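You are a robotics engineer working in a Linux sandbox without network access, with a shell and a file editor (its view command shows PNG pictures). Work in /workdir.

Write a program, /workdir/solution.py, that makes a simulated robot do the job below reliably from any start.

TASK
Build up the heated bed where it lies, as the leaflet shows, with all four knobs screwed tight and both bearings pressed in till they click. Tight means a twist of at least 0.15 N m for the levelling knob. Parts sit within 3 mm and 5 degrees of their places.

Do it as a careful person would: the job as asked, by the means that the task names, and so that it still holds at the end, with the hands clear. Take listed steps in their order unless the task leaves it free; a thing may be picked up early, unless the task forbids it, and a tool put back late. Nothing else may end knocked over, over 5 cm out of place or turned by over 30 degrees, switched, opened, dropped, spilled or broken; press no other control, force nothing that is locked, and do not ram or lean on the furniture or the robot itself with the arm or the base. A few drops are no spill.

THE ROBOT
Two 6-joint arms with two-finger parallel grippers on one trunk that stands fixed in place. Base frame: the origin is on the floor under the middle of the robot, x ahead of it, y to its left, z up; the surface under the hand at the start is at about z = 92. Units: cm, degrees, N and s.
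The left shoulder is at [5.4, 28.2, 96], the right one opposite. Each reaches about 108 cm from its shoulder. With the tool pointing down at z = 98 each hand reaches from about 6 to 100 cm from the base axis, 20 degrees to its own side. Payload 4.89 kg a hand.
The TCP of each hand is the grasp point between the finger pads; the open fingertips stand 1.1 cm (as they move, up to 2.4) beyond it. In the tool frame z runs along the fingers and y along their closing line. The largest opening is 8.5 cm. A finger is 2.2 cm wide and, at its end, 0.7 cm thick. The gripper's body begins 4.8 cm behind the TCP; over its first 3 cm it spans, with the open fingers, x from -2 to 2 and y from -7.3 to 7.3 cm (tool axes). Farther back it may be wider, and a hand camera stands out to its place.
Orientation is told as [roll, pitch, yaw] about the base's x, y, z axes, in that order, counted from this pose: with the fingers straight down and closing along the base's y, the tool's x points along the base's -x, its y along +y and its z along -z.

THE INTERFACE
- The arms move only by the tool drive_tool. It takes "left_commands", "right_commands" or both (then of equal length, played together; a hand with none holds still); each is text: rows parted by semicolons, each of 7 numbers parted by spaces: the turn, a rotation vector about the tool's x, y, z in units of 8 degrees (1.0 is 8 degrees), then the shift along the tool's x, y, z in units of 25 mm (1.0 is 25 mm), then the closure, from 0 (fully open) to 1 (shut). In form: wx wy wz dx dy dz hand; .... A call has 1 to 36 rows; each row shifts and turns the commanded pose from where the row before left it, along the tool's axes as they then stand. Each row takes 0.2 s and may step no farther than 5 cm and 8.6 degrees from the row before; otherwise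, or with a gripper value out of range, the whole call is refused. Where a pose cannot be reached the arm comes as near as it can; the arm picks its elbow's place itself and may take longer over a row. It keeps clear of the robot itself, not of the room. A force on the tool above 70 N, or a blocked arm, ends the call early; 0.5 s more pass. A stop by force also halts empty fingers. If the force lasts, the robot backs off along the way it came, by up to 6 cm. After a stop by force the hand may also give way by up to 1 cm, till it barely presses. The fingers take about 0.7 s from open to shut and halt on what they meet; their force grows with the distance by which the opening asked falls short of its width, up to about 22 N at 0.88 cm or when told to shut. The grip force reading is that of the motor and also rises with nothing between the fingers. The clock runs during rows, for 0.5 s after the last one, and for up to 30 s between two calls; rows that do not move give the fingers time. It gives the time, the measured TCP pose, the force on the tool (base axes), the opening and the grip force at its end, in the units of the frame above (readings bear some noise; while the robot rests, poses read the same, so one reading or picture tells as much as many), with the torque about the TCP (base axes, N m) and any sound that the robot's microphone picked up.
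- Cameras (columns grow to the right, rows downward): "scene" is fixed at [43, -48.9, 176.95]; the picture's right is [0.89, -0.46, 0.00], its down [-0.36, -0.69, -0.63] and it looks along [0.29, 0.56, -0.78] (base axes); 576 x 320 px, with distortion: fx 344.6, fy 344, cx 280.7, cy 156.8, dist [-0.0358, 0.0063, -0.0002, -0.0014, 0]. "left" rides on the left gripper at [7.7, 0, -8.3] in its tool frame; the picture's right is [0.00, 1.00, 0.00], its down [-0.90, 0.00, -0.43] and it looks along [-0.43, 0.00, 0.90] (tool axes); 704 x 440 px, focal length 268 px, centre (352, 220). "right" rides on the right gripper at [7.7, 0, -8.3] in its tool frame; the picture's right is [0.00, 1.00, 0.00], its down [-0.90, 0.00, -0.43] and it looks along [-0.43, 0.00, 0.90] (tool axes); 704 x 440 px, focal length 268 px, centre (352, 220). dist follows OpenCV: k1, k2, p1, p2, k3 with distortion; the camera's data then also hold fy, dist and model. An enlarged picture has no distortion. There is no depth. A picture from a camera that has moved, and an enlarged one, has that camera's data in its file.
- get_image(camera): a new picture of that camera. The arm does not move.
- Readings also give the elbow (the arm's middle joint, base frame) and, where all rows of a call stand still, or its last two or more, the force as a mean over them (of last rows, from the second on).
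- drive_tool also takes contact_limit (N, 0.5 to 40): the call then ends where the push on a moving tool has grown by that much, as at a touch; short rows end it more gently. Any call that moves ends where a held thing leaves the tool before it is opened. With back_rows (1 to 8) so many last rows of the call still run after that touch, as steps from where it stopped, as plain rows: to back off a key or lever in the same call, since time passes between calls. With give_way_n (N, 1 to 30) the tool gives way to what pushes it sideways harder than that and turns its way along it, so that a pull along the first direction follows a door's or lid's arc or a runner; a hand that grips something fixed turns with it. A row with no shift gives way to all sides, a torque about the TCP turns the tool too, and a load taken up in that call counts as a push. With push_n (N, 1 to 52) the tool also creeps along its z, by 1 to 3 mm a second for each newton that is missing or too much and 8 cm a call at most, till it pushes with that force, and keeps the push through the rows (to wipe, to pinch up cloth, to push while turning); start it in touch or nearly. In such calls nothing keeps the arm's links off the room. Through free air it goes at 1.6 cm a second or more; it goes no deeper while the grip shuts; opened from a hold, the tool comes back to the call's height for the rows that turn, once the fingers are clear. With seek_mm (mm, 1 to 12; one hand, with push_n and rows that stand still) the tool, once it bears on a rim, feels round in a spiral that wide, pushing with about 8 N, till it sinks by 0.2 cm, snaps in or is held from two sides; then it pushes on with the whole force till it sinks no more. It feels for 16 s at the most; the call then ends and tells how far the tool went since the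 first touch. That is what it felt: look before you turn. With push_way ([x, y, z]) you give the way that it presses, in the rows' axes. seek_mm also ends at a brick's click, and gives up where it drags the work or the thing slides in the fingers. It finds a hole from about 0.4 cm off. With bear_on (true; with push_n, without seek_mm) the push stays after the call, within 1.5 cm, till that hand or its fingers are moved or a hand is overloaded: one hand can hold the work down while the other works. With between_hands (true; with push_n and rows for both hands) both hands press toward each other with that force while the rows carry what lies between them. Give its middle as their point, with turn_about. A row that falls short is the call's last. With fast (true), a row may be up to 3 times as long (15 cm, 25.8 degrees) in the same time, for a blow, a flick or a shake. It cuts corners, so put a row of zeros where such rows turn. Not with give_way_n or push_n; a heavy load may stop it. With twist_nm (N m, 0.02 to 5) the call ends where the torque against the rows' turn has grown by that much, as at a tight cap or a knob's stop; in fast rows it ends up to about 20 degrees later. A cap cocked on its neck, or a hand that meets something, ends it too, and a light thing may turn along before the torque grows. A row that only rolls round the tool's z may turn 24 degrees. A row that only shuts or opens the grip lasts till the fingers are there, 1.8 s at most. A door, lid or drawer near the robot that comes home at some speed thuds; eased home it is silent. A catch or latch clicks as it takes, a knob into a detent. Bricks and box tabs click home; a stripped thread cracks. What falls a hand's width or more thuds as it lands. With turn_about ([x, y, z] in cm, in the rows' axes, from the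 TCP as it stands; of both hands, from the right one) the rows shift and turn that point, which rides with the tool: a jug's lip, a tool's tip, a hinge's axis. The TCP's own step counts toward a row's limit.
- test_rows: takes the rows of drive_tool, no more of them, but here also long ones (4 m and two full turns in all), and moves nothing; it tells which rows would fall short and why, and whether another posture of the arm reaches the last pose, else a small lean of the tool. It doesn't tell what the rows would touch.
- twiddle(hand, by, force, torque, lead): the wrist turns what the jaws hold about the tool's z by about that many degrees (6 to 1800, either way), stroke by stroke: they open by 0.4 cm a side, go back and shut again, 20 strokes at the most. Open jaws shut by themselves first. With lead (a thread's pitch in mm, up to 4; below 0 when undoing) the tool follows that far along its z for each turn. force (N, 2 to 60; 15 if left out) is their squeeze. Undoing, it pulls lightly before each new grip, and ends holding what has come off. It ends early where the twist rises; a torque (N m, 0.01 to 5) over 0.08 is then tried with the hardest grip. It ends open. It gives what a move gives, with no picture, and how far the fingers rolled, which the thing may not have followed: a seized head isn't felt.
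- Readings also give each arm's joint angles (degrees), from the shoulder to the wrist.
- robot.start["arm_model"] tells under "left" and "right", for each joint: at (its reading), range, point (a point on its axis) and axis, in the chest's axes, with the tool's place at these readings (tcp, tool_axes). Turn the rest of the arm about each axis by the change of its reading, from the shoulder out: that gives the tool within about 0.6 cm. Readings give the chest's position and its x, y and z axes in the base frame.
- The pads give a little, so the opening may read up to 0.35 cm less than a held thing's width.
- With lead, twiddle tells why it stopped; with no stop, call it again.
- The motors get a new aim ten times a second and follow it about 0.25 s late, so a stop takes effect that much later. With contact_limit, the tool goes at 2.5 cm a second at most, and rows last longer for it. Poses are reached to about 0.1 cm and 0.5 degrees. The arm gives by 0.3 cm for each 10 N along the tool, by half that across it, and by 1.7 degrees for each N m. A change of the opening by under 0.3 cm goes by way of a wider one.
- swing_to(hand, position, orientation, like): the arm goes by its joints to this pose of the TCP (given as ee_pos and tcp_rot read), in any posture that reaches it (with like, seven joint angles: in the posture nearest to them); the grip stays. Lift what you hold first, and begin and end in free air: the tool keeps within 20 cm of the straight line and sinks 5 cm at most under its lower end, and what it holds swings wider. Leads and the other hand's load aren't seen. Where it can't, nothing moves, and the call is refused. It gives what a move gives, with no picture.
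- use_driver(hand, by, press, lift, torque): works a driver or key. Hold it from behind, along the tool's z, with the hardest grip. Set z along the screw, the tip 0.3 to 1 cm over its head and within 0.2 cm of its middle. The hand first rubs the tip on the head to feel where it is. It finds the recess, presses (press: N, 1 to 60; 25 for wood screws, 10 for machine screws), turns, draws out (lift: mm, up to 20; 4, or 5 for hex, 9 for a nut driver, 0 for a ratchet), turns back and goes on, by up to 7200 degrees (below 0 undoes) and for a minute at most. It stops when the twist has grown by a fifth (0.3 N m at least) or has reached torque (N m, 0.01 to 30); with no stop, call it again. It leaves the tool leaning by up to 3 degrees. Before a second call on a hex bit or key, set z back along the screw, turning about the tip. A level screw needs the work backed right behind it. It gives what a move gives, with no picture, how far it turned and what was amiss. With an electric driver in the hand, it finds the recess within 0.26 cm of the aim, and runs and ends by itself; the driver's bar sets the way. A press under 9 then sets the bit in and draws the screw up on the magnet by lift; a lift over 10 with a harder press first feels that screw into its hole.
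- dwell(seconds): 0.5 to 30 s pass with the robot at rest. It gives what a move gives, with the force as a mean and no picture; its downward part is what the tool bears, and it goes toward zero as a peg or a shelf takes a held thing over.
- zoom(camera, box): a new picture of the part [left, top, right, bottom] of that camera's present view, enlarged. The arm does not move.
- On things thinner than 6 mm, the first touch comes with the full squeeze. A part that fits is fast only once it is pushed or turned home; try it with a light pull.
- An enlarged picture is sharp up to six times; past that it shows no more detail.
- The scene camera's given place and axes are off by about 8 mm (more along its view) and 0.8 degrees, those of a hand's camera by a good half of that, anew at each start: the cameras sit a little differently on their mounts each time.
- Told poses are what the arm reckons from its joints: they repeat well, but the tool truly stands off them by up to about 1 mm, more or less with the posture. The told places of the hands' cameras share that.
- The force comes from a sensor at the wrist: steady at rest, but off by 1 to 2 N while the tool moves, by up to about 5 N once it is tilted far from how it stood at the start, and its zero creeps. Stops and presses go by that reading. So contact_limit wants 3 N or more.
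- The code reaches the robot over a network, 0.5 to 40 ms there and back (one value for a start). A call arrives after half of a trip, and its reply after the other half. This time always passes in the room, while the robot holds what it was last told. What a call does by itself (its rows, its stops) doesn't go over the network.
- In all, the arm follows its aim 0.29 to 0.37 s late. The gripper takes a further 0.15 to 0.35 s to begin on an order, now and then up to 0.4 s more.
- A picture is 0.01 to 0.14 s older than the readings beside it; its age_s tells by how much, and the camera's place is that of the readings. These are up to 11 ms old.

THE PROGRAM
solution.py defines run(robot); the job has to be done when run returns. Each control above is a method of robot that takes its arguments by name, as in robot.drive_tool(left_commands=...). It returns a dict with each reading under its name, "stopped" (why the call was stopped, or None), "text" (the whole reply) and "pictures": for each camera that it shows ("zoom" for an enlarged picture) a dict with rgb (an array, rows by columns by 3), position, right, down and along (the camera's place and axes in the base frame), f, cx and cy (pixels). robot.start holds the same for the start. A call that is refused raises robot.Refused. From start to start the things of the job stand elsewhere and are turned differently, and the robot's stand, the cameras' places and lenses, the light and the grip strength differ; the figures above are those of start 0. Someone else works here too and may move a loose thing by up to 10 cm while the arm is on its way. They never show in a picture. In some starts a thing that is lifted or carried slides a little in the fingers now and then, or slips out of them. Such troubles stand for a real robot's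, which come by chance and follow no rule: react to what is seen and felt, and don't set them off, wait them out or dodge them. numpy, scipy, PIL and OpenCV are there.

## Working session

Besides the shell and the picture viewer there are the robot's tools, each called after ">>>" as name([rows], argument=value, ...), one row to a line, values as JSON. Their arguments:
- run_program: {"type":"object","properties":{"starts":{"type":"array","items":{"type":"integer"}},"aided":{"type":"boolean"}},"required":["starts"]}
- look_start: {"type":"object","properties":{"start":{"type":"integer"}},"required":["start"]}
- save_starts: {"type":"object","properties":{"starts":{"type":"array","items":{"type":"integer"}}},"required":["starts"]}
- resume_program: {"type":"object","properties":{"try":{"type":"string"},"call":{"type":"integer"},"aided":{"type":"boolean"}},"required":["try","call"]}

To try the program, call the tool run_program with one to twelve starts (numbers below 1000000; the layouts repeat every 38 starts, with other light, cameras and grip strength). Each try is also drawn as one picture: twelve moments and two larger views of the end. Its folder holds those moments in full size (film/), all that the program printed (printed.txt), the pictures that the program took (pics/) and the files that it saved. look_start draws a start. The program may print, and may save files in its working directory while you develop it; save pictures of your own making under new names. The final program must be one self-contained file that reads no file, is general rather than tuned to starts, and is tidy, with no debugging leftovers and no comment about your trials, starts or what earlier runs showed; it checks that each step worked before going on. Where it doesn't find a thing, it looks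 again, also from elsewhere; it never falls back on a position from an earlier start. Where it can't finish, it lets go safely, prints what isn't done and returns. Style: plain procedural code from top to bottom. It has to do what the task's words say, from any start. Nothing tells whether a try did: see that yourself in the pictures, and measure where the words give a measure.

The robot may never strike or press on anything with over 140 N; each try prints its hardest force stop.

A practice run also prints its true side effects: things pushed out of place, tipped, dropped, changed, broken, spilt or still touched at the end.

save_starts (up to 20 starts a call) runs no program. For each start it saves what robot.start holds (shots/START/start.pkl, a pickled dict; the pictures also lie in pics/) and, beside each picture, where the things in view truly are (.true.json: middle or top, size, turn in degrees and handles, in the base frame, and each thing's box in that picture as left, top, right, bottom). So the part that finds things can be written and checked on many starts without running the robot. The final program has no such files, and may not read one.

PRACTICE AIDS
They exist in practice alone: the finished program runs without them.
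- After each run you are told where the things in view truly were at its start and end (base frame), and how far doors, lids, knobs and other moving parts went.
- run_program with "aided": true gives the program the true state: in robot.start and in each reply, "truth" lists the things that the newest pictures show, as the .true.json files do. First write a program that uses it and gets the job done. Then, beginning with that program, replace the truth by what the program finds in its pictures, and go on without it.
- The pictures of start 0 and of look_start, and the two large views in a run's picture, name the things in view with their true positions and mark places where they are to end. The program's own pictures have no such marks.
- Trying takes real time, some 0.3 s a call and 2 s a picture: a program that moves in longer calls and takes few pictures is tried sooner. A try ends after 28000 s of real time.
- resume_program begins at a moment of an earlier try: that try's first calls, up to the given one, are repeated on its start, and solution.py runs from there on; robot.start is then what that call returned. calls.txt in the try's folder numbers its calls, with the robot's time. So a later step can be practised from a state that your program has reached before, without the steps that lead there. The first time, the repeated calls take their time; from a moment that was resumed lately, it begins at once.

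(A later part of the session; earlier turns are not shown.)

```bash
cd /workdir && cat dev/p1_motion.py dev/p2_shapes.py
```

```text
"""Builds up the print bed unit: bracket, spacers, carriage plate, knobs, bearings."""
import functools
import itertools

import cv2
import numpy as np
from scipy.ndimage import gaussian_filter1d, maximum_filter1d
from scipy.spatial.transform import Rotation

HANDS = ("left", "right")
SIDE = {"left": 1, "right": -1}
AHEAD, LEFT, UP = np.eye(3)
ORIGIN = (np.zeros(3), np.eye(3))
TOOL_DOWN = np.diag([-1.0, 1.0, -1.0])
TABLE_Z = 92.0


class Record:
    """A bundle of named values."""

    def __init__(self, **values):
        vars(self).update(values)


class Trouble(Exception):
    """A step did not work out."""


# What the program knows at present. A pose is a pair (position, rotation matrix).
now = Record()


# ---------------------------------------------------------------- poses

def unit(v):
    return v / np.linalg.norm(v, axis=-1, keepdims=True)


def turn(axis, degrees):
    return cv2.Rodrigues(np.asarray(axis, float) * np.radians(degrees))[0]


def turn_vector(R):
    """The rotation vector of a matrix, in degrees."""
    return Rotation.from_matrix(R).as_rotvec(degrees=True)


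def lean_vector(up):
    """The shortest rotation (degrees) that takes the vertical to this direction."""
    axis = np.cross(UP, up)
    size = np.linalg.norm(axis)
    if size < 1e-9:
        return np.array([0.0 if up[2] > 0 else 180.0, 0.0, 0.0])
    return axis / size * np.degrees(np.arctan2(size, up[2]))


def heading(v):
    return np.degrees(np.arctan2(v[1], v[0]))


def wrap(degrees):
    return (degrees + 180) % 360 - 180


def tool_axes(yaw, tilt):
    """Fingers down, then tilted about their closing line so that they point toward yaw."""
    return turn(UP, yaw) @ turn(LEFT, -tilt) @ TOOL_DOWN


def compose(a, b):
    return a[0] + a[1] @ b[0], a[1] @ b[1]


def inverse(a):
    return -a[1].T @ a[0], a[1].T


def shifted(pose, by):
    return pose[0] + by, pose[1]


def spun(pose, point, degrees):
    """The pose, turned about the vertical through this point."""
    R = turn(UP, degrees)
    return point + R @ (pose[0] - point), R @ pose[1]


def lean(pose):
    return np.linalg.norm(lean_vector(pose[1][:, 2]))


def placed(pose, points):
    return pose[0] + points @ pose[1].T


# ---------------------------------------------------------------- arms

def read_arm(start, hand):
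    """The arm's main lengths, from its joint model."""
    model = start["arm_model"][hand]
    point = np.array(model["point"])
    side = np.array(model["axis"][1])
    upper, fore = (np.linalg.norm(np.cross(point[b] - point[a], side)) for a, b in ((1, 3), (3, 4)))
    wrist = point[6] - point[5]
    tool_z = np.array(model["tool_axes"][2])
    return Record(
        base=point[0] + start["chest position"], length=upper + fore,
        offset=(point[5] - point[0]) @ side, wrist=np.linalg.norm(np.cross(wrist, tool_z)),
        tool=(model["tcp"] - point[5]) @ tool_z)


def posture(hand, pose):
    """For a tool pose: cm of reach to spare, the arm's heading, the wrist's roll and its first joint's place."""
    arm, (p, R) = now.arm[hand], pose
    v = p - arm.tool * R[:, 2] - arm.base
    angle = np.arctan2(v[1], v[0]) - np.arcsin(np.clip(arm.offset / np.hypot(v[0], v[1]), -1, 1))
    side = np.array([-np.sin(angle), np.cos(angle), 0.0])
    out = unit(np.cross(R[:, 2], side))
    return Record(
        spare=arm.length - np.linalg.norm(v - arm.wrist * out - arm.offset * side), heading=np.degrees(angle),
        roll=np.degrees(np.arctan2(-R[:, 1] @ out, -R[:, 0] @ out)), wrist=arm.base + v - arm.wrist * out)


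def within_reach(hand, pose, spare=0.5):
    """The pose, drawn level toward the shoulder as far as the arm needs."""
    inward = unit((now.arm[hand].base - pose[0]) * [1, 1, 0])
    for _ in range(12):
        short = spare - posture(hand, pose).spare
        if short < 0.02:
            break
        pose = shifted(pose, inward * short)
    return pose


def tool_pose(hand):
    R = Rotation.from_euler("xyz", now.reading[hand + "_tcp_rot"], degrees=True).as_matrix()
    return np.array(now.reading[hand + "_ee_pos"]), R @ TOOL_DOWN


def opening(hand):
    return now.reading[hand + "_opening"]


def tip_length(width):
    """How far the fingertips stand beyond the TCP at this opening."""
    return np.sqrt(5.715 ** 2 - (width / 2 - 0.52) ** 2) - 3.25


def path(hand, goal, step):
    """Poses from the present aim to the goal, by a way that spares the wrist's limit."""
    ends = []
    for p, R in (now.aim[hand], goal):
        lean = lean_vector(-R[:, 2])
        arm_heading = posture(hand, (p, R)).heading
        yaw = heading((turn(lean, -1) @ R @ TOOL_DOWN)[:, 0])
        ends.append(np.r_[p, lean, arm_heading + wrap(yaw - arm_heading)])
    change = ends[1] - ends[0]
    count = max(1, int(np.ceil(max(np.linalg.norm(change[:3]) / step, np.linalg.norm(change[3:]) / 7.5))))
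    poses = []
    for k in range(1, count):
        e = ends[0] + change * k / count
        poses.append(within_reach(hand, (e[:3], turn(e[3:6], 1) @ turn(UP, e[6]) @ TOOL_DOWN), 0.2))
    return poses + [goal]


def drive(hand, poses, width=None, most_turn=8.5, **options):
    """Runs the tool through the poses with this opening; returns why it stopped, or None."""
    if width is not None:
        now.closure[hand] = float(np.clip(1 - width / 8.5, 0, 1))
    rows = []
    last = now.aim[hand]
    for pose in poses:
        shift, R = compose(inverse(last), pose)
        spin = turn_vector(R)
        count = max(1, int(np.ceil(max(np.linalg.norm(shift) / 4.9, np.linalg.norm(spin) / most_turn))))
        for k in range(count):
            row = np.r_[spin / count / 8, turn(spin, -k / count) @ shift / count / 2.5, now.closure[hand]]
            rows.append(" ".join(f"{v:.5f}" for v in row))
        last = pose
    for first in range(0, len(rows), 36):
        reply = now.robot.drive_tool(**{hand + "_commands": "; ".join(rows[first:first + 36])}, **options)
        now.reading = reply
        now.sounds += str(reply.get("heard", ""))
        why = reply["stopped"] or ("out of reach" if "out of reach" in reply["text"] else None)
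        if why and "as much as was asked" not in why: note("   stop:", why[:120])  #dbg
        if why or "push_n" in options:
            now.aim[hand] = tool_pose(hand)
            return why
    now.aim[hand] = last
    return None


def hold_still(hand, rows=1, width=None, **options):
    return drive(hand, [now.aim[hand]] * rows, width, **options)


# ---------------------------------------------------------------- the kit (cm)

def box(xs, ys, zs):
    return np.array(list(itertools.product(xs, ys, zs)), float)


def ring(radius, z, count=32):
    angle = np.linspace(0, 2 * np.pi, count, endpoint=False)
    return np.c_[radius * np.cos(angle), radius * np.sin(angle), np.full(count, z)]


def drum(radius, low, high, bevel=0.0):
    levels = ((radius - bevel, low), (radius, low + bevel), (radius, high - bevel), (radius - bevel, high))
    return np.vstack([ring(*level) for level in levels[1:3] + (levels[::3] if bevel else ())])


def kind(name, count, pieces, colour=None, shine=None, plain=(), holes=(), holds=(), floor=0.2, rough=0.02):
    """A kind of part, made of convex pieces.

    colour: the middle of its hues, their spread (degrees) and its least saturation.
    shine: for a pale part, its least brightness against its surroundings and its least contrast.
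    plain: further pieces, whose outline doesn't show well.
    holes: each as (middle, way out, radius).
    holds: best first, each as (closing line or None for any level one, middle, width, the tips' depth).
    floor: how far the fingertips stay over its foot. rough: how far its outline strays from the pieces'.
    """
    points = np.vstack(pieces + list(plain))
    return Record(
        name=name, count=count, pieces=pieces, colour=colour, shine=shine, plain=list(plain), holes=holes,
        holds=holds, floor=floor, rough=rough, points=points, middle=(points.min(0) + points.max(0)) / 2)


def spacer(name, count, height, colour):
    return kind(name, count, [drum(0.8, 0, height, 0.035)], colour,
                holes=[(height * UP, UP, 0.31), (0 * UP, -UP, 0.31)],
                holds=[(None, height / 2 * UP, 1.6, height / 2 - 0.4), (UP, height / 2 * UP, height, 0.4)])


SIGNS = list(itertools.product((1, -1), (1, -1)))
STUDS = [np.array([5.5 * sx, 5.5 * sy, 0]) for sx, sy in SIGNS]
STUD_HEIGHT = 3.0
BED_THICK, BOARD_THICK, PLATE_THICK = 0.3, 0.9, 0.3
BOARD_HALF = np.array([14.5, 35.0])
PLATE_SEAT, SEAT_X = 1.8 * UP, 3.1
TERMINALS = [box((6.75, 7.95), (5.5 + s * 0.85, 5.5 + s * 1.67), (0, 0.55)) for s in (1, -1)]
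CLIPS = [box((sx * SEAT_X + d - 0.15, sx * SEAT_X + d + 0.15), (sy * 1.3, sy * 2.1), (0.3, 1.3))
         for sx, sy in SIGNS for d in (-0.94, 0.94)]
END_STOPS = [box((sx * SEAT_X - 0.65, sx * SEAT_X + 0.65), (sy * 2.3, sy * 2.6), (0.3, 0.65)) for sx, sy in SIGNS]
PLATE_ARMS = [np.vstack([drum(1.05, 0, 0.3) + stud, drum(1.1, 0, 0.3) + stud * 0.55]) for stud in STUDS]

BED = kind("heated bed", 1, [box((-8, 8), (-8, 8), (0,))], (0, 20, 0.25))
BRACKET = kind("cable bracket", 1,
               [box((-0.8, 3.1), (-0.8, 0.8), (0, 0.4)), box((1.6, 3.1), (-0.8, 0.8), (0, 1.6))], shine=(1.1, 0.06),
               holes=[(0.4 * UP, UP, 0.3), (0 * UP, -UP, 0.3)],
               holds=[(LEFT, np.array([2.35, 0, 1.25]), 1.6, 0.5), (AHEAD, np.array([1.15, 0, 0.2]), 3.9, 0.5)])
SHORT_SPACER = spacer("short spacer", 1, 1.4, (137, 30, 0.36))
LONG_SPACER = spacer("long spacer", 3, 1.8, (49, 14, 0.5))
PLATE = kind("carriage plate", 1, [box((-0.8, 0.8), (-1.6, 1.6), (0.3, 2.1))] + CLIPS + END_STOPS, (26, 12, 0.52),
             holds=[(LEFT, 1.2 * UP, 3.2, 0.6)], plain=[box((-4.4, 4.4), (-3.2, 3.2), (0, 0.3))] + PLATE_ARMS,
             floor=0.55)
KNOB = kind("levelling knob", 4, [drum(1.62, 0.4, 1.4, 0.05), drum(0.6, 0, 0.5)], (213, 22, 0.44),
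            holes=[(1.4 * UP, UP, 0.26), (0 * UP, -UP, 0.26)], holds=[(None, 0.9 * UP, 3.3, 0.4)], rough=0.05)
BEARING = kind("linear bearing", 2, [drum(0.75, -2.25, 2.25)[:, [0, 2, 1]] + 0.75 * UP], shine=(0.8, 0.11),
               holes=[(0.75 * UP + 2.25 * way, way, 0.62) for way in (LEFT, -LEFT)],
               holds=[(LEFT, 0.8 * UP, 4.5, 0.25)], floor=0.5)
SPACERS = (SHORT_SPACER, LONG_SPACER)
PARTS = (BRACKET, SHORT_SPACER, LONG_SPACER, PLATE, KNOB, BEARING)
```

```bash
cd /workdir && cat dev/p3_vision.py
```

```text
# ---------------------------------------------------------------- pictures

LIKELY, SURE = 0.5, 0.7  # agreements of a fitted outline with the pictures
FINE = (0.18, 0.15, 0.12, 0.1, 0.1)  # how far (cm) edges are sought, round by round, from a close guess
TINT = 3 * np.eye(3) - 2 / 3  # makes a change of hue count more than one of brightness


def as_picture(shot, hand):
    axes = np.stack([shot["right"], shot["down"], shot["along"]], axis=1)
    smooth = cv2.GaussianBlur(shot["rgb"].astype(np.float32) / 255, (0, 0), 0.7)
    return Record(hand=hand, told=(np.array(shot["position"]), axes), f=shot["f"],
                  centre=np.array([shot["cx"], shot["cy"]]) - 0.5, rgb=smooth,
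                  hsv=cv2.cvtColor(smooth, cv2.COLOR_RGB2HSV), masks={}, hidden=np.zeros(smooth.shape[:2], np.uint8))


def camera(picture):
    return compose(picture.told, now.mount[picture.hand])


def project(picture, points):
    seen = placed(inverse(camera(picture)), points)
    return seen[..., :2] / np.maximum(seen[..., 2:], 0.5) * picture.f + picture.centre


def rays(picture, pixels):
    flat = (pixels - picture.centre) / picture.f
    return unit(np.concatenate([flat, np.ones_like(flat[..., :1])], axis=-1) @ camera(picture)[1].T)


def on_level(picture, pixels, z):
    """Where the pixels' rays meet the level z."""
    origin, way = camera(picture)[0], rays(picture, pixels)
    return origin + way * (z - origin[2]) / np.minimum(way[..., 2:], -0.02)


def pixels_per_cm(picture, point):
    return picture.f / max(placed(inverse(camera(picture)), point)[2], 0.5)


def colour_mask(picture, colour):
    """For each pixel, from 0 to 1, how well it has this colour."""
    if colour not in picture.masks:
        hue, saturation, value = np.moveaxis(picture.hsv, 2, 0)
        picture.masks[colour] = (np.clip((colour[1] - abs(wrap(hue - colour[0]))) / 6 + 0.5, 0, 1)
                                 * np.clip((saturation - colour[2]) / 0.14 + 0.5, 0, 1)
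                                 * np.clip(value * saturation / 0.04 - 1, 0, 1))
    return picture.masks[colour]


def solids(part, pose):
    return [placed(pose, piece) for piece in part.pieces + part.plain]


def covered(picture, pieces):
    """The pixels that these convex pieces cover."""
    mask = np.zeros(picture.rgb.shape[:2], np.uint8)
    for corners in pieces:
        pixels = np.round(project(picture, corners.reshape(-1, 3))).astype(np.int32)
        cv2.fillConvexPoly(mask, cv2.convexHull(pixels), 1)
    return mask


def disc(cm):
    """A round window of this width at 5 pixels a cm."""
    return cv2.getStructuringElement(cv2.MORPH_ELLIPSE, (int(5 * cm) | 1,) * 2)


def mask_of(picture, things):
    """The pixels that these things cover, with a little to spare."""
    pieces = [piece for thing in things for piece in solids(thing.part, thing.pose)]
    return cv2.dilate(covered(picture, pieces), disc(picture.f / 220))


def sample(image, pixels):
    grid = pixels.astype(np.float32)
    return cv2.remap(image, grid[..., 0], grid[..., 1], cv2.INTER_LINEAR, borderMode=cv2.BORDER_REPLICATE)


# ---------------------------------------------------------------- fitting shapes to edges

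def trace(picture, corners, spacing):
    """Points along a closed convex line in space, with their pixels and outward normals."""
    pixels = project(picture, corners)
    sides = np.roll(pixels, -1, axis=0) - pixels
    lengths = np.linalg.norm(sides, axis=1) + 1e-9
    ends = np.cumsum(lengths)
    count = int(np.clip(ends[-1] / spacing, 8, 600))
    along = (np.arange(count) + 0.5) / count * ends[-1]
    k = np.searchsorted(ends, along)
    points = np.roll(corners, -1, axis=0)[k]
    points += (corners[k] - points) * ((ends[k] - along) / lengths[k])[:, None]
    normals = sides[k, ::-1] * [1, -1] / lengths[k, None]
    at = project(picture, points)
    return points, at, normals * np.sign(np.sum(normals * (at - pixels.mean(0))))


def outline(picture, part, pose, spacing=6):
    """The part's outline and hole rims, as far as they show: points, pixels, normals, which of them
    lie on a rim, and the count to judge them by, which is more than theirs where most are hidden."""
    filled = np.zeros_like(picture.hidden)
    lines = []
    for piece in part.pieces:
        corners = placed(pose, piece)
        pixels = project(picture, corners).astype(np.float32)
        hull = cv2.convexHull(pixels, returnPoints=False)[:, 0]
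        cv2.fillConvexPoly(filled, np.round(pixels[hull]).astype(np.int32), 1)
        lines.append(trace(picture, corners[hull], spacing))
    points, at, normals = (np.vstack(column) for column in zip(*lines))
    free = sample(filled, (at + 2.5 * normals)[None])[0] == 0
    lines = [(points[free], at[free], normals[free])]
    for middle, way, radius in part.holes:
        if unit(camera(picture)[0] - placed(pose, middle)) @ pose[1] @ way > 0.3:
            rim = middle + ring(radius, 0) @ turn(lean_vector(way), 1).T
            points, at, normals = trace(picture, placed(pose, rim), spacing * 0.7)
            lines.append((points, at, -normals))
    points, at, normals = (np.vstack(column) for column in zip(*lines))
    on_rim = np.arange(len(at)) >= free.sum()
    in_frame = np.all((at > 4) & (at + 5 < filled.shape[::-1]), axis=1)
    shown = in_frame & (sample(picture.hidden, (at + 2.5 * normals)[None])[0] == 0)
    expected = 0.55 * (in_frame.sum() if part is BED else len(at))
    return points[shown], at[shown], normals[shown], on_rim[shown], max(shown.sum(), expected, 15)


def edge_gaps(picture, part, pose, reach):
    """Seeks the edge across each outline point. Gives the points, the edges' planes as seen from
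    the camera, how far out the edges lie (cm) and their weights, which add up to 1 if all are clear."""
    points, at, normals, on_rim, count = outline(picture, part, pose)
    if len(at) == 0:
        return points, points, np.zeros(0), np.zeros(0)
    scale = pixels_per_cm(picture, placed(pose, part.middle))
    span = max(reach * scale, 2.5)
    steps = np.arange(-int(span) - 5, int(span) + 6.0)
    across = at[:, None] + steps[:, None] * normals[:, None]
    slope = gaussian_filter1d(np.sqrt(sample(picture.rgb, across)), 1.0, axis=1, order=1)
    slope = 1.5 * (slope - gaussian_filter1d(slope, 2.5, axis=1))
    strength = np.linalg.norm(slope @ TINT, axis=2)
    if part.colour:
        fall = -gaussian_filter1d(sample(colour_mask(picture, part.colour), across), 2.0, axis=1, order=1)
        strength *= np.clip(fall / 0.1, 0, 1)
    strength[on_rim] = np.maximum(-slope[on_rim].sum(axis=2), 0) * 0.6
    best = np.argmax(np.sqrt(strength) * (1 - 0.5 * (steps / span) ** 2) * (abs(steps) <= span), axis=1)
    best = np.clip(best, 1, len(steps) - 2)
    before, peak, after = (strength[np.arange(len(at)), best + k] for k in (-1, 0, 1))
    offset = steps[best] + np.clip(0.5 * (before - after) / np.minimum(before - 2 * peak + after, -1e-6), -1, 1)
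    edge = at + offset[:, None] * normals
    planes = unit(np.cross(rays(picture, edge), rays(picture, edge + normals[:, ::-1] * [1, -1])))
    planes *= np.sign(np.sum(planes * rays(picture, edge + normals), axis=1))[:, None]
    gaps = np.sum(planes * (camera(picture)[0] - points), axis=1)
    return points, planes, gaps, np.clip(peak / 0.015 - 0.4, 0, 1) / count


def trust(part, gaps, clear, reach):
    """Weights for edge gaps: strays count little, and one picture as much as some 20 clean points."""
    spread = max(part.rough, reach / 3)
    return 20 * clear / (spread ** 2 + gaps ** 2)


def agreement(pictures, part, pose):
    """The share of the part's outline that lies on a clear edge."""
    shares = []
    for picture in pictures:
        _, _, gaps, clear = edge_gaps(picture, part, pose, 0.2)
        shares.append(np.sum(clear * np.exp(-(gaps / (0.03 + part.rough)) ** 2 / 2)))
    return float(np.mean(shares))


def paleness(picture, part, pose):
    """From 0 to 1, how well the inside of the outline suits a pale part: colourless, unprinted, bright, shaded."""
    step = 0.25 * pixels_per_cm(picture, placed(pose, part.middle))
    inside = cv2.erode(covered(picture, solids(part, pose)), disc(step / 5)) > picture.hidden
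    if inside.sum() < 20:
        return 0
    grey = np.sqrt(picture.rgb.mean(axis=2))
    top = np.percentile(grey[inside], 80)
    ends = project(picture, placed(pose, np.outer((0, 1), np.eye(3)[np.argmax(np.ptp(part.points, axis=0))])))
    at = np.argwhere(inside)[None, ::12, ::-1]
    before, here, after = (sample(grey, at + k * step * unit(ends[1] - ends[0])) for k in (-1, 0, 1))
    printed = np.mean(np.minimum(before, after) - here > 0.2 * top)
    coloured, dark = np.mean(picture.hsv[..., 1][inside] > 0.3), np.mean(grey[inside] < 0.6 * top)
    brightness, contrast = top / np.percentile(grey, 70), np.std(grey[inside]) / top
    return np.prod(np.clip([2 - coloured / 0.3, 2 - printed / 0.035, 2 - dark / 0.25,
                            1 + 5 * (brightness - part.shine[0]), contrast / part.shine[1]], 0, 1))


def likeness(pictures, part, pose):
    """The outline's agreement with the pictures, lessened where a pale part's inside looks wrong."""
    inside = np.mean([paleness(picture, part, pose) for picture in pictures]) if part.shine else 1
    return float(agreement(pictures, part, pose) * inside)


def fit(pictures, part, pose, give=(1, 1, 1, 30, 30, 30), axes=np.eye(3), reaches=(0.5, 0.3, 0.2, 0.12, 0.1, 0.1)):
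    """Draws the pose onto the edges; give tells how far it may shift (cm) and turn (degrees) on the axes."""
    stiffness = 1 / np.r_[give[:3], np.radians(give[3:])] ** 2
    moved = np.zeros(6)
    for reach in reaches:
        middle = placed(pose, part.middle)
        normal, right = np.diag(stiffness), -stiffness * moved
        for picture in pictures:
            points, planes, gaps, clear = edge_gaps(picture, part, pose, reach)
            rows = np.c_[planes @ axes, np.cross(points - middle, planes) @ axes]
            weighted = rows.T * trust(part, gaps, clear, reach)
            normal, right = normal + weighted @ rows, right + weighted @ gaps
        step = np.linalg.solve(normal, right)
        moved += step
        R = turn(axes @ step[3:], np.degrees(1)) @ pose[1]
        pose = middle + axes @ step[:3] - R @ part.middle, R
    return pose


def nudged(pose, axes):
    """The pose and its neighbours along these axes, as first guesses that get past highlights and shadows."""
    return [pose] + [shifted(pose, step * axis) for axis in axes for step in (-0.5, -0.25, 0.25, 0.5)]


def best_fit(pictures, part, guesses, judge=agreement, **options):
    """Fits from each guess; the best pose and its score."""
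    poses = [fit(pictures, part, guess, **options) for guess in guesses]
    scores = [judge(pictures, part, pose) for pose in poses]
    return poses[int(np.argmax(scores))], max(scores)


def fit_mount(pictures, bed, height_give):
    """Finds how one hand's camera really sits, and the bed, from several views of the bed."""
    hand = pictures[0].hand
    stiffness = 1 / np.r_[[0.7] * 3, [0.015] * 3, 5, 5, height_give, 0.001, 0.001, 0.2] ** 2
    moved = np.zeros(12)
    for reach in (1.2, 0.8, 0.5, 0.3, 0.2, 0.12, 0.1, 0.1):
        normal, right = np.diag(stiffness), -stiffness * moved
        for picture in pictures:
            origin, axes = camera(picture)
            points, planes, gaps, clear = edge_gaps(picture, BED, bed, reach)
            rows = np.c_[-planes @ axes, np.cross(planes, points - origin) @ axes,
                         planes, np.cross(points - bed[0], planes)]
            weighted = rows.T * trust(BED, gaps, clear, reach) * 5
            normal, right = normal + weighted @ rows, right + weighted @ gaps
        step = np.linalg.solve(normal, right)
        moved += step
        now.mount[hand] = compose(now.mount[hand], (step[:3], turn(step[3:6], np.degrees(1))))
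        bed = bed[0] + step[6:9], turn(UP, np.degrees(step[11])) @ bed[1]
    return bed


# ---------------------------------------------------------------- telling how a part lies

def attitudes(part):
    """The ways in which the part may lie, roughly."""
    def tipped(axis, leans, step, span=360):
        return [turn(UP, yaw) @ turn(axis, by) for by in leans for yaw in range(0, span, step)]

    if part is BRACKET:
        return tipped(AHEAD, (0, 90, -90), 15) + tipped(LEFT, (22, -22, 90, 152), 15)
    if part is PLATE:
        return tipped(UP, (0,), 10, 180) + tipped(AHEAD, (15,), 15) + tipped(LEFT, (15,), 15)
    if part is BEARING:
        return tipped(UP, (0,), 10, 180)
    if part is KNOB:
        return tipped(AHEAD, (0, 180), 360) + tipped(AHEAD, (30, 90), 45)
    return [np.eye(3)] + tipped(AHEAD, (90,), 30, 180)


def plainest(part, pose):
    """The same pose, with the part's symmetry used up so that it is as near upright as can be."""
    R = pose[1]
    if part is BEARING:
        across = unit(np.cross(R[:, 1], UP))
        R = np.stack([across, R[:, 1], np.cross(across, R[:, 1])], axis=1)
    elif part is KNOB or part in SPACERS:
        up = R[:, 2] if part is KNOB or R[2, 2] >= 0 else -R[:, 2]
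        R = turn(UP, heading(up)) @ turn(LEFT, np.linalg.norm(lean_vector(up)))
    return placed(pose, part.middle) - R @ part.middle, R


def edge_maps(picture, part, shrink, margin):
    """For twelve outward directions, small pictures of where such an edge lies near."""
    image = colour_mask(picture, part.colour) if part.colour else np.sqrt(picture.rgb) @ TINT.astype(np.float32)
    small = cv2.resize(image, None, fx=1 / shrink, fy=1 / shrink, interpolation=cv2.INTER_AREA)
    gx, gy = (np.atleast_3d(cv2.Sobel(small, cv2.CV_32F, *order)) / 8 for order in ((1, 0), (0, 1)))
    size = np.sqrt(np.sum(gx ** 2 + gy ** 2, axis=2)) + 1e-6
    maps = []
    for angle in np.radians(np.arange(12) * 30):
        slope = gx * np.cos(angle) + gy * np.sin(angle)
        along = np.maximum(-slope[..., 0], 0) if part.colour else np.linalg.norm(slope, axis=2)
        strength = (along / size) ** 8 * size / (size + (0.1 if part.colour else 0.04))
        near = cv2.GaussianBlur(cv2.dilate(strength.astype(np.float32), np.ones((2, 2))), (0, 0), 1.0)
        maps.append(np.pad(near, margin))
    return np.lib.stride_tricks.sliding_window_view(np.array(maps), (2 * margin + 1,) * 2, axis=(1, 2))


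def crossing(lines, near):
    """The point nearest to the lines (origin, direction), held loosely at a rough place."""
    normal, right = 0.02 * np.eye(3), 0.02 * near
    for origin, way in lines:
        across = np.eye(3) - np.outer(way, way)
        normal, right = normal + across, right + across @ origin
    return np.linalg.solve(normal, right)


def find_pose(pictures, part, near, hunches=()):
    """How the part lies within 2 or 3 cm of this point: the pose and its agreement with the pictures."""
    margin = 16 if part.colour else 24
    shrinks = [max(pixels_per_cm(picture, near) / 8, 1) for picture in pictures]
    maps = [edge_maps(picture, part, shrink, margin) for picture, shrink in zip(pictures, shrinks)]
    guesses = []
    for R in attitudes(part):
        score, lines = 0, []
        for picture, shrink, windows in zip(pictures, shrinks, maps):
            _, at, normals, _, count = outline(picture, part, (near - R @ part.middle, R), 2 * shrink)
            u, v = np.minimum(at / shrink, np.array(windows.shape[2:0:-1]) - 1).astype(int).T
            total = windows[np.round(heading(normals.T) / 30).astype(int) % 12, v, u].sum(axis=0) / count
            shift = np.array(np.unravel_index(total.argmax(), total.shape))[::-1] - margin
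            score += total.max()
            lines.append((camera(picture)[0], rays(picture, project(picture, near) + shift * shrink)))
        guesses.append((score, (crossing(lines, near) - R @ part.middle, R)))
    guesses.sort(key=lambda guess: -guess[0])
    guesses = [pose for _, pose in guesses[:8 if part.colour else 14]] + list(hunches)
    pose, score = best_fit(pictures, part, guesses, likeness, reaches=(0.35, 0.3, 0.2, 0.2, 0.12, 0.1, 0.1))
    for _ in range(3):
        before = score
        pose, score = best_fit(pictures, part, nudged(pose, np.eye(3)), likeness, reaches=FINE)
        if score < before + 0.03:
            break
    return plainest(part, pose), score


# ---------------------------------------------------------------- spotting things in a wide picture

def from_above(picture, z):
    """The table as this picture shows it, seen from above at 5 pixels a cm, and each pixel's place."""
    x, y = np.meshgrid(np.arange(35, 115, 0.2), np.arange(-80, 80, 0.2))
    places = np.dstack([x, y, np.full_like(x, z)])
    pixels = project(picture, places)
    shown = np.all((pixels >= 0) & (pixels < picture.rgb.shape[1::-1]), axis=2)
    shown &= np.linalg.norm(places - camera(picture)[0], axis=2) < 68
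    return pixels, places, shown


def find_bed(picture):
    """The rough pose of a red square of the bed's size, or None."""
    pixels, places, shown = from_above(picture, TABLE_Z + BOARD_THICK + BED_THICK)
    hue, saturation, value = np.moveaxis(picture.hsv, 2, 0)
    redness = sample(colour_mask(picture, BED.colour) * saturation * value, pixels) * shown
    red = (redness > 0.5 * np.sort(redness, axis=None)[-2000]).astype(np.uint8)
    for contour in cv2.findContours(cv2.morphologyEx(red, cv2.MORPH_CLOSE, disc(2)), cv2.RETR_EXTERNAL,
                                    cv2.CHAIN_APPROX_SIMPLE)[0]:
        (u, v), size, angle = cv2.minAreaRect(contour)
        if 5 * 14 < min(size) and max(size) < 5 * 18.5 and cv2.contourArea(contour) > 0.6 * size[0] * size[1]:
            return places[int(v), int(u)], turn(UP, (angle + 45) % 90 - 45)
    return None


def terminals_shine(picture, bed):
    """How white the picture is where a bed at this pose has its terminals."""
    tops = np.array([[terminal.mean(axis=0) + (0, dy, 0.2) for terminal in TERMINALS] for dy in (-0.25, 0.25)])
    return sample(picture.rgb, project(picture, placed(bed, tops)))[..., 1].mean()


def on_leaflet(y, up):
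    """Places on the leaflet, which leans back from just behind the board; up counts from the bed."""
    return placed(now.bed, np.stack(np.broadcast_arrays(15.2 + 0.57 * up, y, up), axis=-1))


def leaflet_edge(picture):
    """How far the leaflet's paper reaches to the side of this picture's hand."""
    y, up = np.meshgrid(np.arange(0, 30, 0.25) * SIDE[picture.hand], np.arange(2, 9, 0.25))
    white = np.percentile(sample(picture.rgb, project(picture, on_leaflet(y, up))).min(axis=2), 75, axis=0)
    return y[0][white > 0.7 * white.max()][-1]


def known_things(but=None):
    return [thing for thing in now.things if thing.score > SURE and thing is not but]


def lookalikes(part, but=None):
    """The known things that could be taken for this part."""
    return [thing for thing in known_things(but) if thing.part.colour == part.colour]


def peaks(weight, places, least, apart):
    """The places of the highest weights, highest first and this far apart."""
    found = []
    while weight.max() > least and len(found) < 8:
        found.append(places[np.unravel_index(weight.argmax(), weight.shape)])
        weight = weight * (np.linalg.norm(places - found[-1], axis=2) > apart)
    return found


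def spots(picture, part):
    """Places that may hold this part: by its colour or, for the pale ones, by a small, sharp, bright patch."""
    pixels, places, shown = from_above(picture, now.bed[0][2] + 0.3)
    leaflet = on_leaflet(np.array([[now.leaflet["left"]], [now.leaflet["right"]]]), np.array([-0.5, 26]))
    others = lookalikes(part) + [thing for thing in known_things() if part.shine and not thing.fitted]
    shown &= sample(mask_of(picture, others) | cv2.dilate(covered(picture, [leaflet]), disc(1)), pixels) == 0
    if part.colour:
        weight = cv2.GaussianBlur(sample(colour_mask(picture, part.colour), pixels) * shown, (0, 0), 3)
        return peaks(weight, places, 0.42, 8 if part is PLATE else 2.2 * np.ptp(part.points[:, 0]) ** 0.5)
    bright = np.sqrt(sample(picture.rgb, pixels)[..., 0])
    pale = shown & (sample(picture.hsv, pixels)[..., 1] < 0.35) & (bright > 0.8 * np.percentile(bright[shown], 85))
    patch = np.clip(cv2.morphologyEx(bright, cv2.MORPH_TOPHAT, disc(4)) - 0.03, 0, 0.12) * pale
    gx, gy = (cv2.Sobel(bright, cv2.CV_32F, *order) / 8 * shown for order in ((1, 0), (0, 1)))
    xx, yy, xy = (cv2.GaussianBlur(g, (0, 0), 6) for g in (gx * gx, gy * gy, gx * gy))
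    weight = np.maximum(xx * yy - xy * xy, 0) ** 0.25 * np.clip(cv2.GaussianBlur(patch, (0, 0), 3) / 0.02, 0, 1)
    strip = cv2.morphologyEx(cv2.morphologyEx(weight, cv2.MORPH_CLOSE, disc(2)), cv2.MORPH_OPEN, np.ones((45, 1)))
    weight -= 0.7 * np.minimum(strip, weight)
    weight[np.all(abs(placed(inverse(now.bed), places)[..., :2]) < 9, axis=2)] *= 0.3
    return peaks(cv2.GaussianBlur(weight, (0, 0), 2), places, 0.003, 3.5)
```

```bash
cd /workdir && cat dev/p4_plan.py dev/p6_main.py dev/dbg.py dev/x_drop.py
```

```text
# ---------------------------------------------------------------- room for the gripper

MAP_CORNER, MAP_SIZE = np.array([10.0, -100.0]), np.array([600, 1000])


def cells(points):
    return np.clip(np.round((points[..., :2] - MAP_CORNER) * 5).astype(np.int32), 0, MAP_SIZE - 1)


def height_map(without=None, widen=0.2):
    """How high things stand over the table, at 5 cells a cm, each widened by so much."""
    low = -BED_THICK - BOARD_THICK
    fixed = [box(*(np.outer(BOARD_HALF, (-1, 1))), (low, -BED_THICK)), box((-8.8, 8.8), (-8.8, 8.8), (0,))]
    fixed += TERMINALS + [drum(0.25, 0, STUD_HEIGHT) + stud for stud in STUDS]
    pieces = [placed(now.bed, piece) for piece in fixed]
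    edges = np.array([[now.leaflet["left"] + 0.7], [now.leaflet["right"] - 0.7]])
    pieces += [on_leaflet(edges, np.array([up - 1.5, up + 1.5])).reshape(-1, 3) for up in range(0, 27)]
    mating = CLIPS if without and without.part is BEARING else []
    pieces += [placed(thing.pose, piece) for thing in known_things(without)
               for piece in thing.part.pieces + thing.part.plain if not any(piece is clip for clip in mating)]
    heights = np.full(MAP_SIZE[::-1], now.bed[0][2] + low, np.float32)
    for corners in sorted(pieces, key=lambda corners: corners[:, 2].max()):
        cv2.fillConvexPoly(heights, cv2.convexHull(cells(corners)), float(corners[:, 2].max()))
    return cv2.dilate(heights, disc(2 * widen + 0.1))


def over(heights, points):
    """By how much the points clear the map."""
    u, v = cells(points).T
    return np.min(points[:, 2] - heights[v, u])


def half_gripper(width):
    """A finger, its rib, its links, the body, the wrist and the camera: their spans in the tool's frame,
    and a fitting distance between points that fill them."""
    tip, gap = tip_length(width), width / 2
    return [((-1.1, 1.1), (gap, gap + 0.75), (tip - 3.4, tip), 0.45),
            ((-0.8, 0.8), (gap + 0.75, gap + 1.6), (tip - 3.4, tip - 0.6), 0.55),
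            ((-2, 2), (gap, gap + 3.2), (-4.8, tip - 3.4), 1.1),
            ((-2, 2), (0.5, 7.3), (-7.8, -4.8), 1.5),
            ((-4.5, 4.5), (1, 4.5), (-24, -7.8), 3),
            ((4.5, 11), (1, 3), (-13, -7), 2)]


@functools.lru_cache(maxsize=None)
def gripper(width):
    """Points that fill the gripper at this opening, in the tool's frame."""
    points = np.vstack([box(*(np.linspace(a, b, int(np.ceil((b - a) / step)) + 1) for a, b in spans))
                        for *spans, step in half_gripper(width)])
    return np.vstack([points, points * (1, -1, 1)])


def fingers(tool, width):
    """The fingers and their links as solids."""
    return [placed(tool, box(*spans) * (1, side, 1)) for *spans, _ in half_gripper(width)[:3] for side in (1, -1)]


def strain(hand, pose, rise, widths, heights, room=0.15):
    """How awkward it is to stand at this pose and rise from it, with these openings; inf if it can't be."""
    arm = posture(hand, pose)
    spare = min(arm.spare, posture(hand, shifted(pose, rise * UP)).spare)
    if spare < 0.5 or abs(arm.roll) > 166 or over(heights, arm.wrist[None]) < 9:
        return np.inf
    if any(over(heights, placed(pose, gripper(width))) < room for width in widths):
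        return np.inf
    return (arm.roll / 100) ** 2 + 0.4 * max(0, 3 - spare)


# ---------------------------------------------------------------- choosing a grip

WIDE_OPEN, JUST_OPEN = 1.4, 0.9  # added to a part's width, to take it and to let it go


def grips(thing, tilts, offsets):
    """Ways to hold the thing, easiest first: (cost, tool pose in the thing's frame, width)."""
    found = []
    R = thing.pose[1]
    for rank, (line, middle, width, depth) in enumerate(thing.part.holds):
        lines = [line, -line] if line is not None else [turn(UP, a) @ LEFT for a in range(0, 360, 15)]
        for closing in (R @ line for line in lines):
            if abs(closing[2]) > (0.05 if line is None else 0.45):
                continue
            across = unit(np.cross(UP, closing))
            straight = np.stack([across, closing, np.cross(across, closing)], axis=1)
            for tilt, offset, less in itertools.product(tilts, offsets, np.arange(0, depth + 0.16, 0.1)):
                axes = R.T @ straight @ turn(LEFT, -tilt)
                at = middle + axes @ (offset, 0, depth - less - tip_length(width))
                cost = 4 * rank + (tilt / 15) ** 2 / 2 + abs(tilt) / 20 + 3 * less + 1.5 * abs(offset)
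                found.append((cost, (at, axes), width))
    return sorted(found, key=lambda grip: grip[0])


def best_plan(thing, candidates, targets):
    """The easiest way for one hand to take the thing to one of the targets, or None.
    For a grip, targets gives (cost, the thing's pose there, rise over it), easiest first."""
    heights = height_map(without=thing)
    floor = placed(thing.pose, thing.part.points)[:, 2].min() + thing.part.floor
    best = Record(cost=np.inf)
    for cost, grip, width in candidates:
        if cost >= best.cost:
            break
        pick = compose(thing.pose, grip)
        if placed(pick, gripper(width))[:, 2].min() < floor:
            continue
        for hand in HANDS:
            so_far = cost + strain(hand, pick, 2, (width + WIDE_OPEN, width), heights)
            for more, pose, rise in targets(grip) if so_far < best.cost else ():
                if so_far + more >= best.cost:
                    break
                place = compose(pose, grip)
                total = so_far + more + strain(hand, place, rise, (width + JUST_OPEN, width), heights)
                if thing.part is KNOB and total < best.cost:
                    total += strain(hand, spun(place, pose[0], -FIRST_TURN), 0, (width + JUST_OPEN,), heights) / 4
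                if total < best.cost:
                    best = Record(cost=total, hand=hand, grip=grip, width=width, pose=pose)
    return best if best.cost < np.inf else None


def hover_height(part, seat):
    """How far over its seat a part is held for a last look."""
    if part is BEARING:
        return 2.0
    return now.bed[0][2] + STUD_HEIGHT + 1.0 - seat[0][2]


def plan_to_seat(thing, seats):
    step = {BRACKET: 360, PLATE: 180, BEARING: 180}.get(thing.part, 15)
    targets = [(0, spun(seat, seat[0], yaw), hover_height(thing.part, seat))
               for seat in seats for yaw in range(0, 360, step)]
    return best_plan(thing, grips(thing, (0, 10, 15, 20, 25, 30, -10, -20), (0,)), lambda grip: targets)


def free_spot(thing):
    """A level place in front of the board, with room around it, that both arms reach with ease."""
    radius = np.ptp(thing.part.points[:, 0]) * 0.7 + 3
    highest = height_map(without=thing, widen=radius)
    table = now.bed[0][2] - BED_THICK - BOARD_THICK
    places = [np.array([now.bed[0][0] - BOARD_HALF[0] - radius - back, y, table])
              for back in (2, 6, 10) for y in range(-24, 25, 3)]
    places = [place for place in places if over(highest, place[None]) > -0.01]
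    if not places:
        raise Trouble("no free place on the table")
    return min(places, key=lambda place: abs(place[1]) - place[0] + 0.1 * np.linalg.norm(place - thing.pose[0]))


def set_down_targets(thing, spot, grip):
    """Poses at the spot in which the held thing is upright, or so nearly that it falls upright.
    Failing that, one that lies on its side or head goes on its side, where it is easier to take."""
    part = thing.part
    up = grip[1].T @ UP
    if part in SPACERS and up[2] > 0:
        up = -up
    upright = np.degrees(np.arctan2(-up[0], -up[2])) if abs(up[1]) < 0.5 else 99
    found = []
    for quarter, spare in itertools.product((0, 1), (0, 10, 20, 30) if part is BRACKET else (0, 10, 18)):
        tilt = upright - np.sign(upright) * (90 * quarter + spare)
        if -62 < tilt < 36 and spare <= abs(upright) and (lean(thing.pose) > 60 or not quarter):
            for yaw in range(0, 360, 30):
                R = tool_axes(yaw, tilt) @ grip[1].T
                at = spot - R @ part.middle
                at[2] = spot[2] - (part.points @ R[2]).min()
                askew = abs(heading(R[:, 0])) / 40 if part is BRACKET else 0
                found.append(((tilt / 15) ** 2 / 4 + spare / 4 + 20 * quarter + askew, (at, R), 3))
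    return sorted(found, key=lambda target: target[0])


def plan_to_table(thing):
    spot = free_spot(thing)
    if lean(thing.pose) > 8:
        candidates = grips(thing, range(-60, 36, 5), np.arange(-0.9, 1, 0.3))
    else:
        candidates = grips(thing, range(-30, 36, 5), (0,))
    return best_plan(thing, candidates, functools.partial(set_down_targets, thing, spot))


FIRST_TURN = 50
KNOB_OPEN, KNOB_HOLD = 4.3, 2.9


def knob_grip(foot, yaw, tilt):
    _, middle, width, depth = KNOB.holds[0]
    axes = tool_axes(yaw, tilt)
    return foot + middle + axes[:, 2] * (depth - tilt / 150 - tip_length(width)), axes


def plan_strokes(knob):
    """The hand, tilt and span of yaw for the longest strokes that turn this knob."""
    heights, foot = height_map(without=knob), knob.pose[0]
    plans = []
    for hand, tilt in itertools.product(HANDS, (0, 20, 30)):
        ahead = heading(foot - now.arm[hand].base)
        yaws = ahead + np.arange(-180, 181, 6)
        fine = [strain(hand, knob_grip(foot, yaw, tilt), 0, (KNOB_OPEN, 3.3), heights, 0.08) < np.inf for yaw in yaws]
        for usable, run in itertools.groupby(range(len(yaws)), fine.__getitem__):
            run = yaws[list(run)]
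            if usable:
                spare = posture(hand, knob_grip(foot, run.mean(), tilt)).spare
                plans.append((np.ptp(run) - tilt + min(spare, 8), Record(hand=hand, tilt=tilt, first=run[-1], last=run[0])))
    if not plans or max(plan[0] for plan in plans) < 10:
        raise Trouble("no hand can turn the knob")
    return max(plans, key=lambda plan: plan[0])[1]


# ---------------------------------------------------------------- the job

# The leaflet's steps: each part with its seats, in the bed's frame.
STEPS = (
    (BRACKET, [STUDS[0]]),
    (SHORT_SPACER, [STUDS[0] + 0.4 * UP]),
    (LONG_SPACER, STUDS[1:]),
    (PLATE, [PLATE_SEAT]),
    (KNOB, [stud + 2.1 * UP for stud in STUDS]),
    (BEARING, [2.1 * UP + SEAT_X * way for way in (AHEAD, -AHEAD)]),
)


NEAR_LOOKOUTS = ((-18, 8), (-18, 32))
OTHER_LOOKOUTS = ((-6, 20), (-4, 44), (-32, 28), (-30, -4))


def with_retries(tries, action, *arguments):
    """Runs the action till it gets through; after each trouble the hand lets go and rises."""
    for left in reversed(range(tries)):
        try:
            if now.bed_lost:
                locate_bed()
            return action(*arguments)
        except Trouble as trouble:
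            note("TROUBLE", trouble)  #dbg
            let_go()
            if not left:
                raise


def loose_thing(part):
    """A loose part of this kind, freshly measured: one that was begun with, else the nearest to the bed."""
    for lookouts in (NEAR_LOOKOUTS, NEAR_LOOKOUTS, OTHER_LOOKOUTS):
        if missing(part) > 0 and not any(thing.takes and not thing.fitted for thing in now.things):
            survey(lookouts)
        things = [thing for thing in now.things if thing.part is part and not thing.fitted]
        for thing in sorted(things, key=lambda thing: (-thing.takes, -min(thing.score, SURE),
                                                       np.linalg.norm(thing.pose[0] - now.bed[0]))):
            if examine(thing):
                return thing
            if thing.score > SURE:
                break
    raise Trouble(f"no loose {part.name} was found")


def fit_one(part, places):
    """Gets one loose part onto one of these free places, by way of the table where it lies badly.
    Returns the thing and the index of its place."""
    start = THREAD_LENGTH * UP if part is KNOB else 0
    for _ in range(5):
        thing = loose_thing(part)
        seats = [compose(now.bed, (place + start, np.eye(3))) for place in places]
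        nearest = min(seats, key=lambda seat: np.linalg.norm(seat[0] - thing.pose[0]))
        if sits_at(part, thing.pose, nearest):
            if part is BEARING:
                press_home(thing, nearest)
            break
        plan = plan_to_seat(thing, seats) if lean(thing.pose) < 8 else None
        aside = plan_to_table(thing) if plan is None or (plan.cost > 7 and not thing.takes) else None
        if not (plan or aside):
            forget(thing)
            raise Trouble(f"no hand can take the {part.name} as it lies")
        note("plan", part.name, "aside" if aside else "direct", (aside or plan).hand, (aside or plan).cost, "tilt", *[tilt_of(compose(p, (aside or plan).grip)[1]) for p in (thing.pose, (aside or plan).pose)])  #dbg
        take(thing, aside or plan)
        if not aside:
            put_on(plan)
            break
        set_down(aside.pose)
    else:
        raise Trouble(f"the {part.name} would not lie well")
    on_bed = compose(inverse(now.bed), thing.pose)[0]
    return thing, int(np.argmin([np.linalg.norm(place - on_bed) for place in places]))


def begin(robot):
    now.robot, now.reading, now.sounds = robot, robot.start, ""
    now.hand, now.held, now.things, now.doubted = "right", None, [], []
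    now.bed, now.bed_lost, now.bed_just_found = None, True, False
    now.arm, now.aim, now.closure, now.mount, now.eye, now.whole, now.leaflet = {}, {}, {}, {}, {}, {}, {}
    for hand in HANDS:
        now.arm[hand], now.aim[hand], now.closure[hand] = read_arm(robot.start, hand), tool_pose(hand), 0.0
        now.mount[hand], now.leaflet[hand] = ORIGIN, 28 * SIDE[hand]
        now.whole[hand] = as_picture(robot.start["pictures"][hand], hand)
        now.eye[hand] = compose(inverse(tool_pose(hand)), now.whole[hand].told)


def run(robot):
    begin(robot)
    undone = [part.name for part, places in STEPS for _ in places]
    try:
        with_retries(3, calibrate)
        for part, places in STEPS:
            places = list(places)
            while places:
                thing, index = with_retries(8, fit_one, part, places)
                thing.pose, thing.fitted = compose(now.bed, (places.pop(index), np.eye(3))), True
                if part is KNOB:
                    with_retries(3, screw_down, thing)
                undone.remove(part.name)
                note("DONE", part.name); checkpoint()  #dbg
    except (Trouble, robot.Refused) as reason:
        print(f"Stopped: {reason}. Not fitted: {', '.join(undone)}.")
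    try:
        if now.held:
            let_go()
        travel(parking_pose(now.hand), 8.5)
    except (Trouble, robot.Refused) as reason:
        print(f"The hand did not get back to its place: {reason}")
    if not undone:
        print("The bed is built up: four knobs tight, both bearings clicked in.")


import pickle, time, traceback
np.set_printoptions(precision=2, suppress=True, linewidth=200)
DEBUG_HELD = False
LOG, SHOTS, T0, CALLS = [], [], time.time(), [0]
def note(*a):
    text = f"{now.reading['t']:6.0f} c{CALLS[0]} " + " ".join(f"{v:.2f}" if isinstance(v, (float, np.floating)) else str(v) for v in a)
    open("log.txt", "a").write(text + "\n")
    if "TROUBLE" in text: print(text[:150])
def tilt_of(R): return round(np.degrees(np.arctan2(-R[2, 0], -R[2, 2])))
_as_picture = as_picture
def as_picture(shot, hand):
    p = _as_picture(shot, hand); p.shot = {k: v for k, v in shot.items() if k != "rgb"}; p.call = CALLS[0]; p.truth = LAST.get("truth"); return p
LAST = {}
def record(tag, pictures, part, pose, score, ref=None):
    mid = placed(pose, part.middle); tool = tool_pose(now.hand); extra = []
    T = [t for t in pictures[-1].truth or [] if t["name"] == part.name]
    if T and part is not BED:
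        t = min(T, key=lambda t: np.linalg.norm(mid - t["centre"])); extra += ["true", mid - t["centre"], t["tilt"]]
        if tag == "held": extra += ["SHIFT", (t["centre"] - placed(ref, part.middle)) @ tool[1]]
    if ref is not None:
        A = tool[1] if tag in ("held", "slid") else np.eye(3)
        extra += ["d", (mid - placed(ref, part.middle)) @ A, turn_vector(pose[1] @ ref[1].T) @ A]
    else: extra += ["at", mid, "lean", lean(pose)]
    LOG.append(dict(tag=tag, pics=[(p.call, p.hand, p.shot) for p in pictures], mount=dict(now.mount), part=part.name, pose=pose, score=score, ref=ref, tool=tool, width=opening(now.hand)))
    note("  ", tag, part.name[:8], float(score), *extra)
def checkpoint():
    pickle.dump(LOG, open("log.pkl", "wb"))
    pickle.dump(dict(call=CALLS[0], bed=now.bed, mount=now.mount, leaflet=now.leaflet, hand=now.hand, closure=now.closure,
        things=[dict(vars(t), part=t.part.name) for t in now.things]), open(f"state{CALLS[0]}.pkl", "wb"))
class Spy:
    def __init__(self, robot): self._r = robot; self.start = robot.start; self.Refused = robot.Refused
    def __getattr__(self, name):
        def call(**k):
            CALLS[0] += 1; r = getattr(self._r, name)(**k); LAST["truth"] = r.get("truth")
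            if r.get("heard"): note("   HEARD", r["heard"])
            return r
        return call
_run = run
def run(robot):
    try: _run(Spy(robot))
    except Exception: note("CRASH", traceback.format_exc()); raise
    finally: checkpoint(); print("sim", round(now.reading["t"]), "real", round(time.time() - T0), "calls", CALLS[0])

_go = go
DROPS = dict(rng=None, at=-1)
def go(poses, width=None, **options):
    if DROPS["rng"] is None: DROPS["rng"] = np.random.default_rng(int(now.whole["left"].rgb.sum()))
    rng = DROPS["rng"]; done = sum(t.fitted for t in now.things)
    import inspect
    if now.held and inspect.stack()[2].function == "put_on" and len(poses) > 8 and DROPS["at"] != done:
        DROPS["at"] = done
        if rng.random() < {PLATE: 0.45, BEARING: 0.45, BRACKET: 0.4}.get(now.held.part, 0.3):
            k = int(rng.integers(max(1, len(poses) // 2 - 4), len(poses) - 5))
            _go(poses[:k]); drive(now.hand, poses[k:k + 3], now.width + 2.5); hold_still(now.hand, 1, 0)
            note("INJECTED drop", now.held.part.name, "bed xy", compose(inverse(now.bed), held_pose())[0]); print("drop", now.held.part.name[:8], compose(inverse(now.bed), held_pose())[0].round())
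            still_held()
    _go(poses, width, **options)
```

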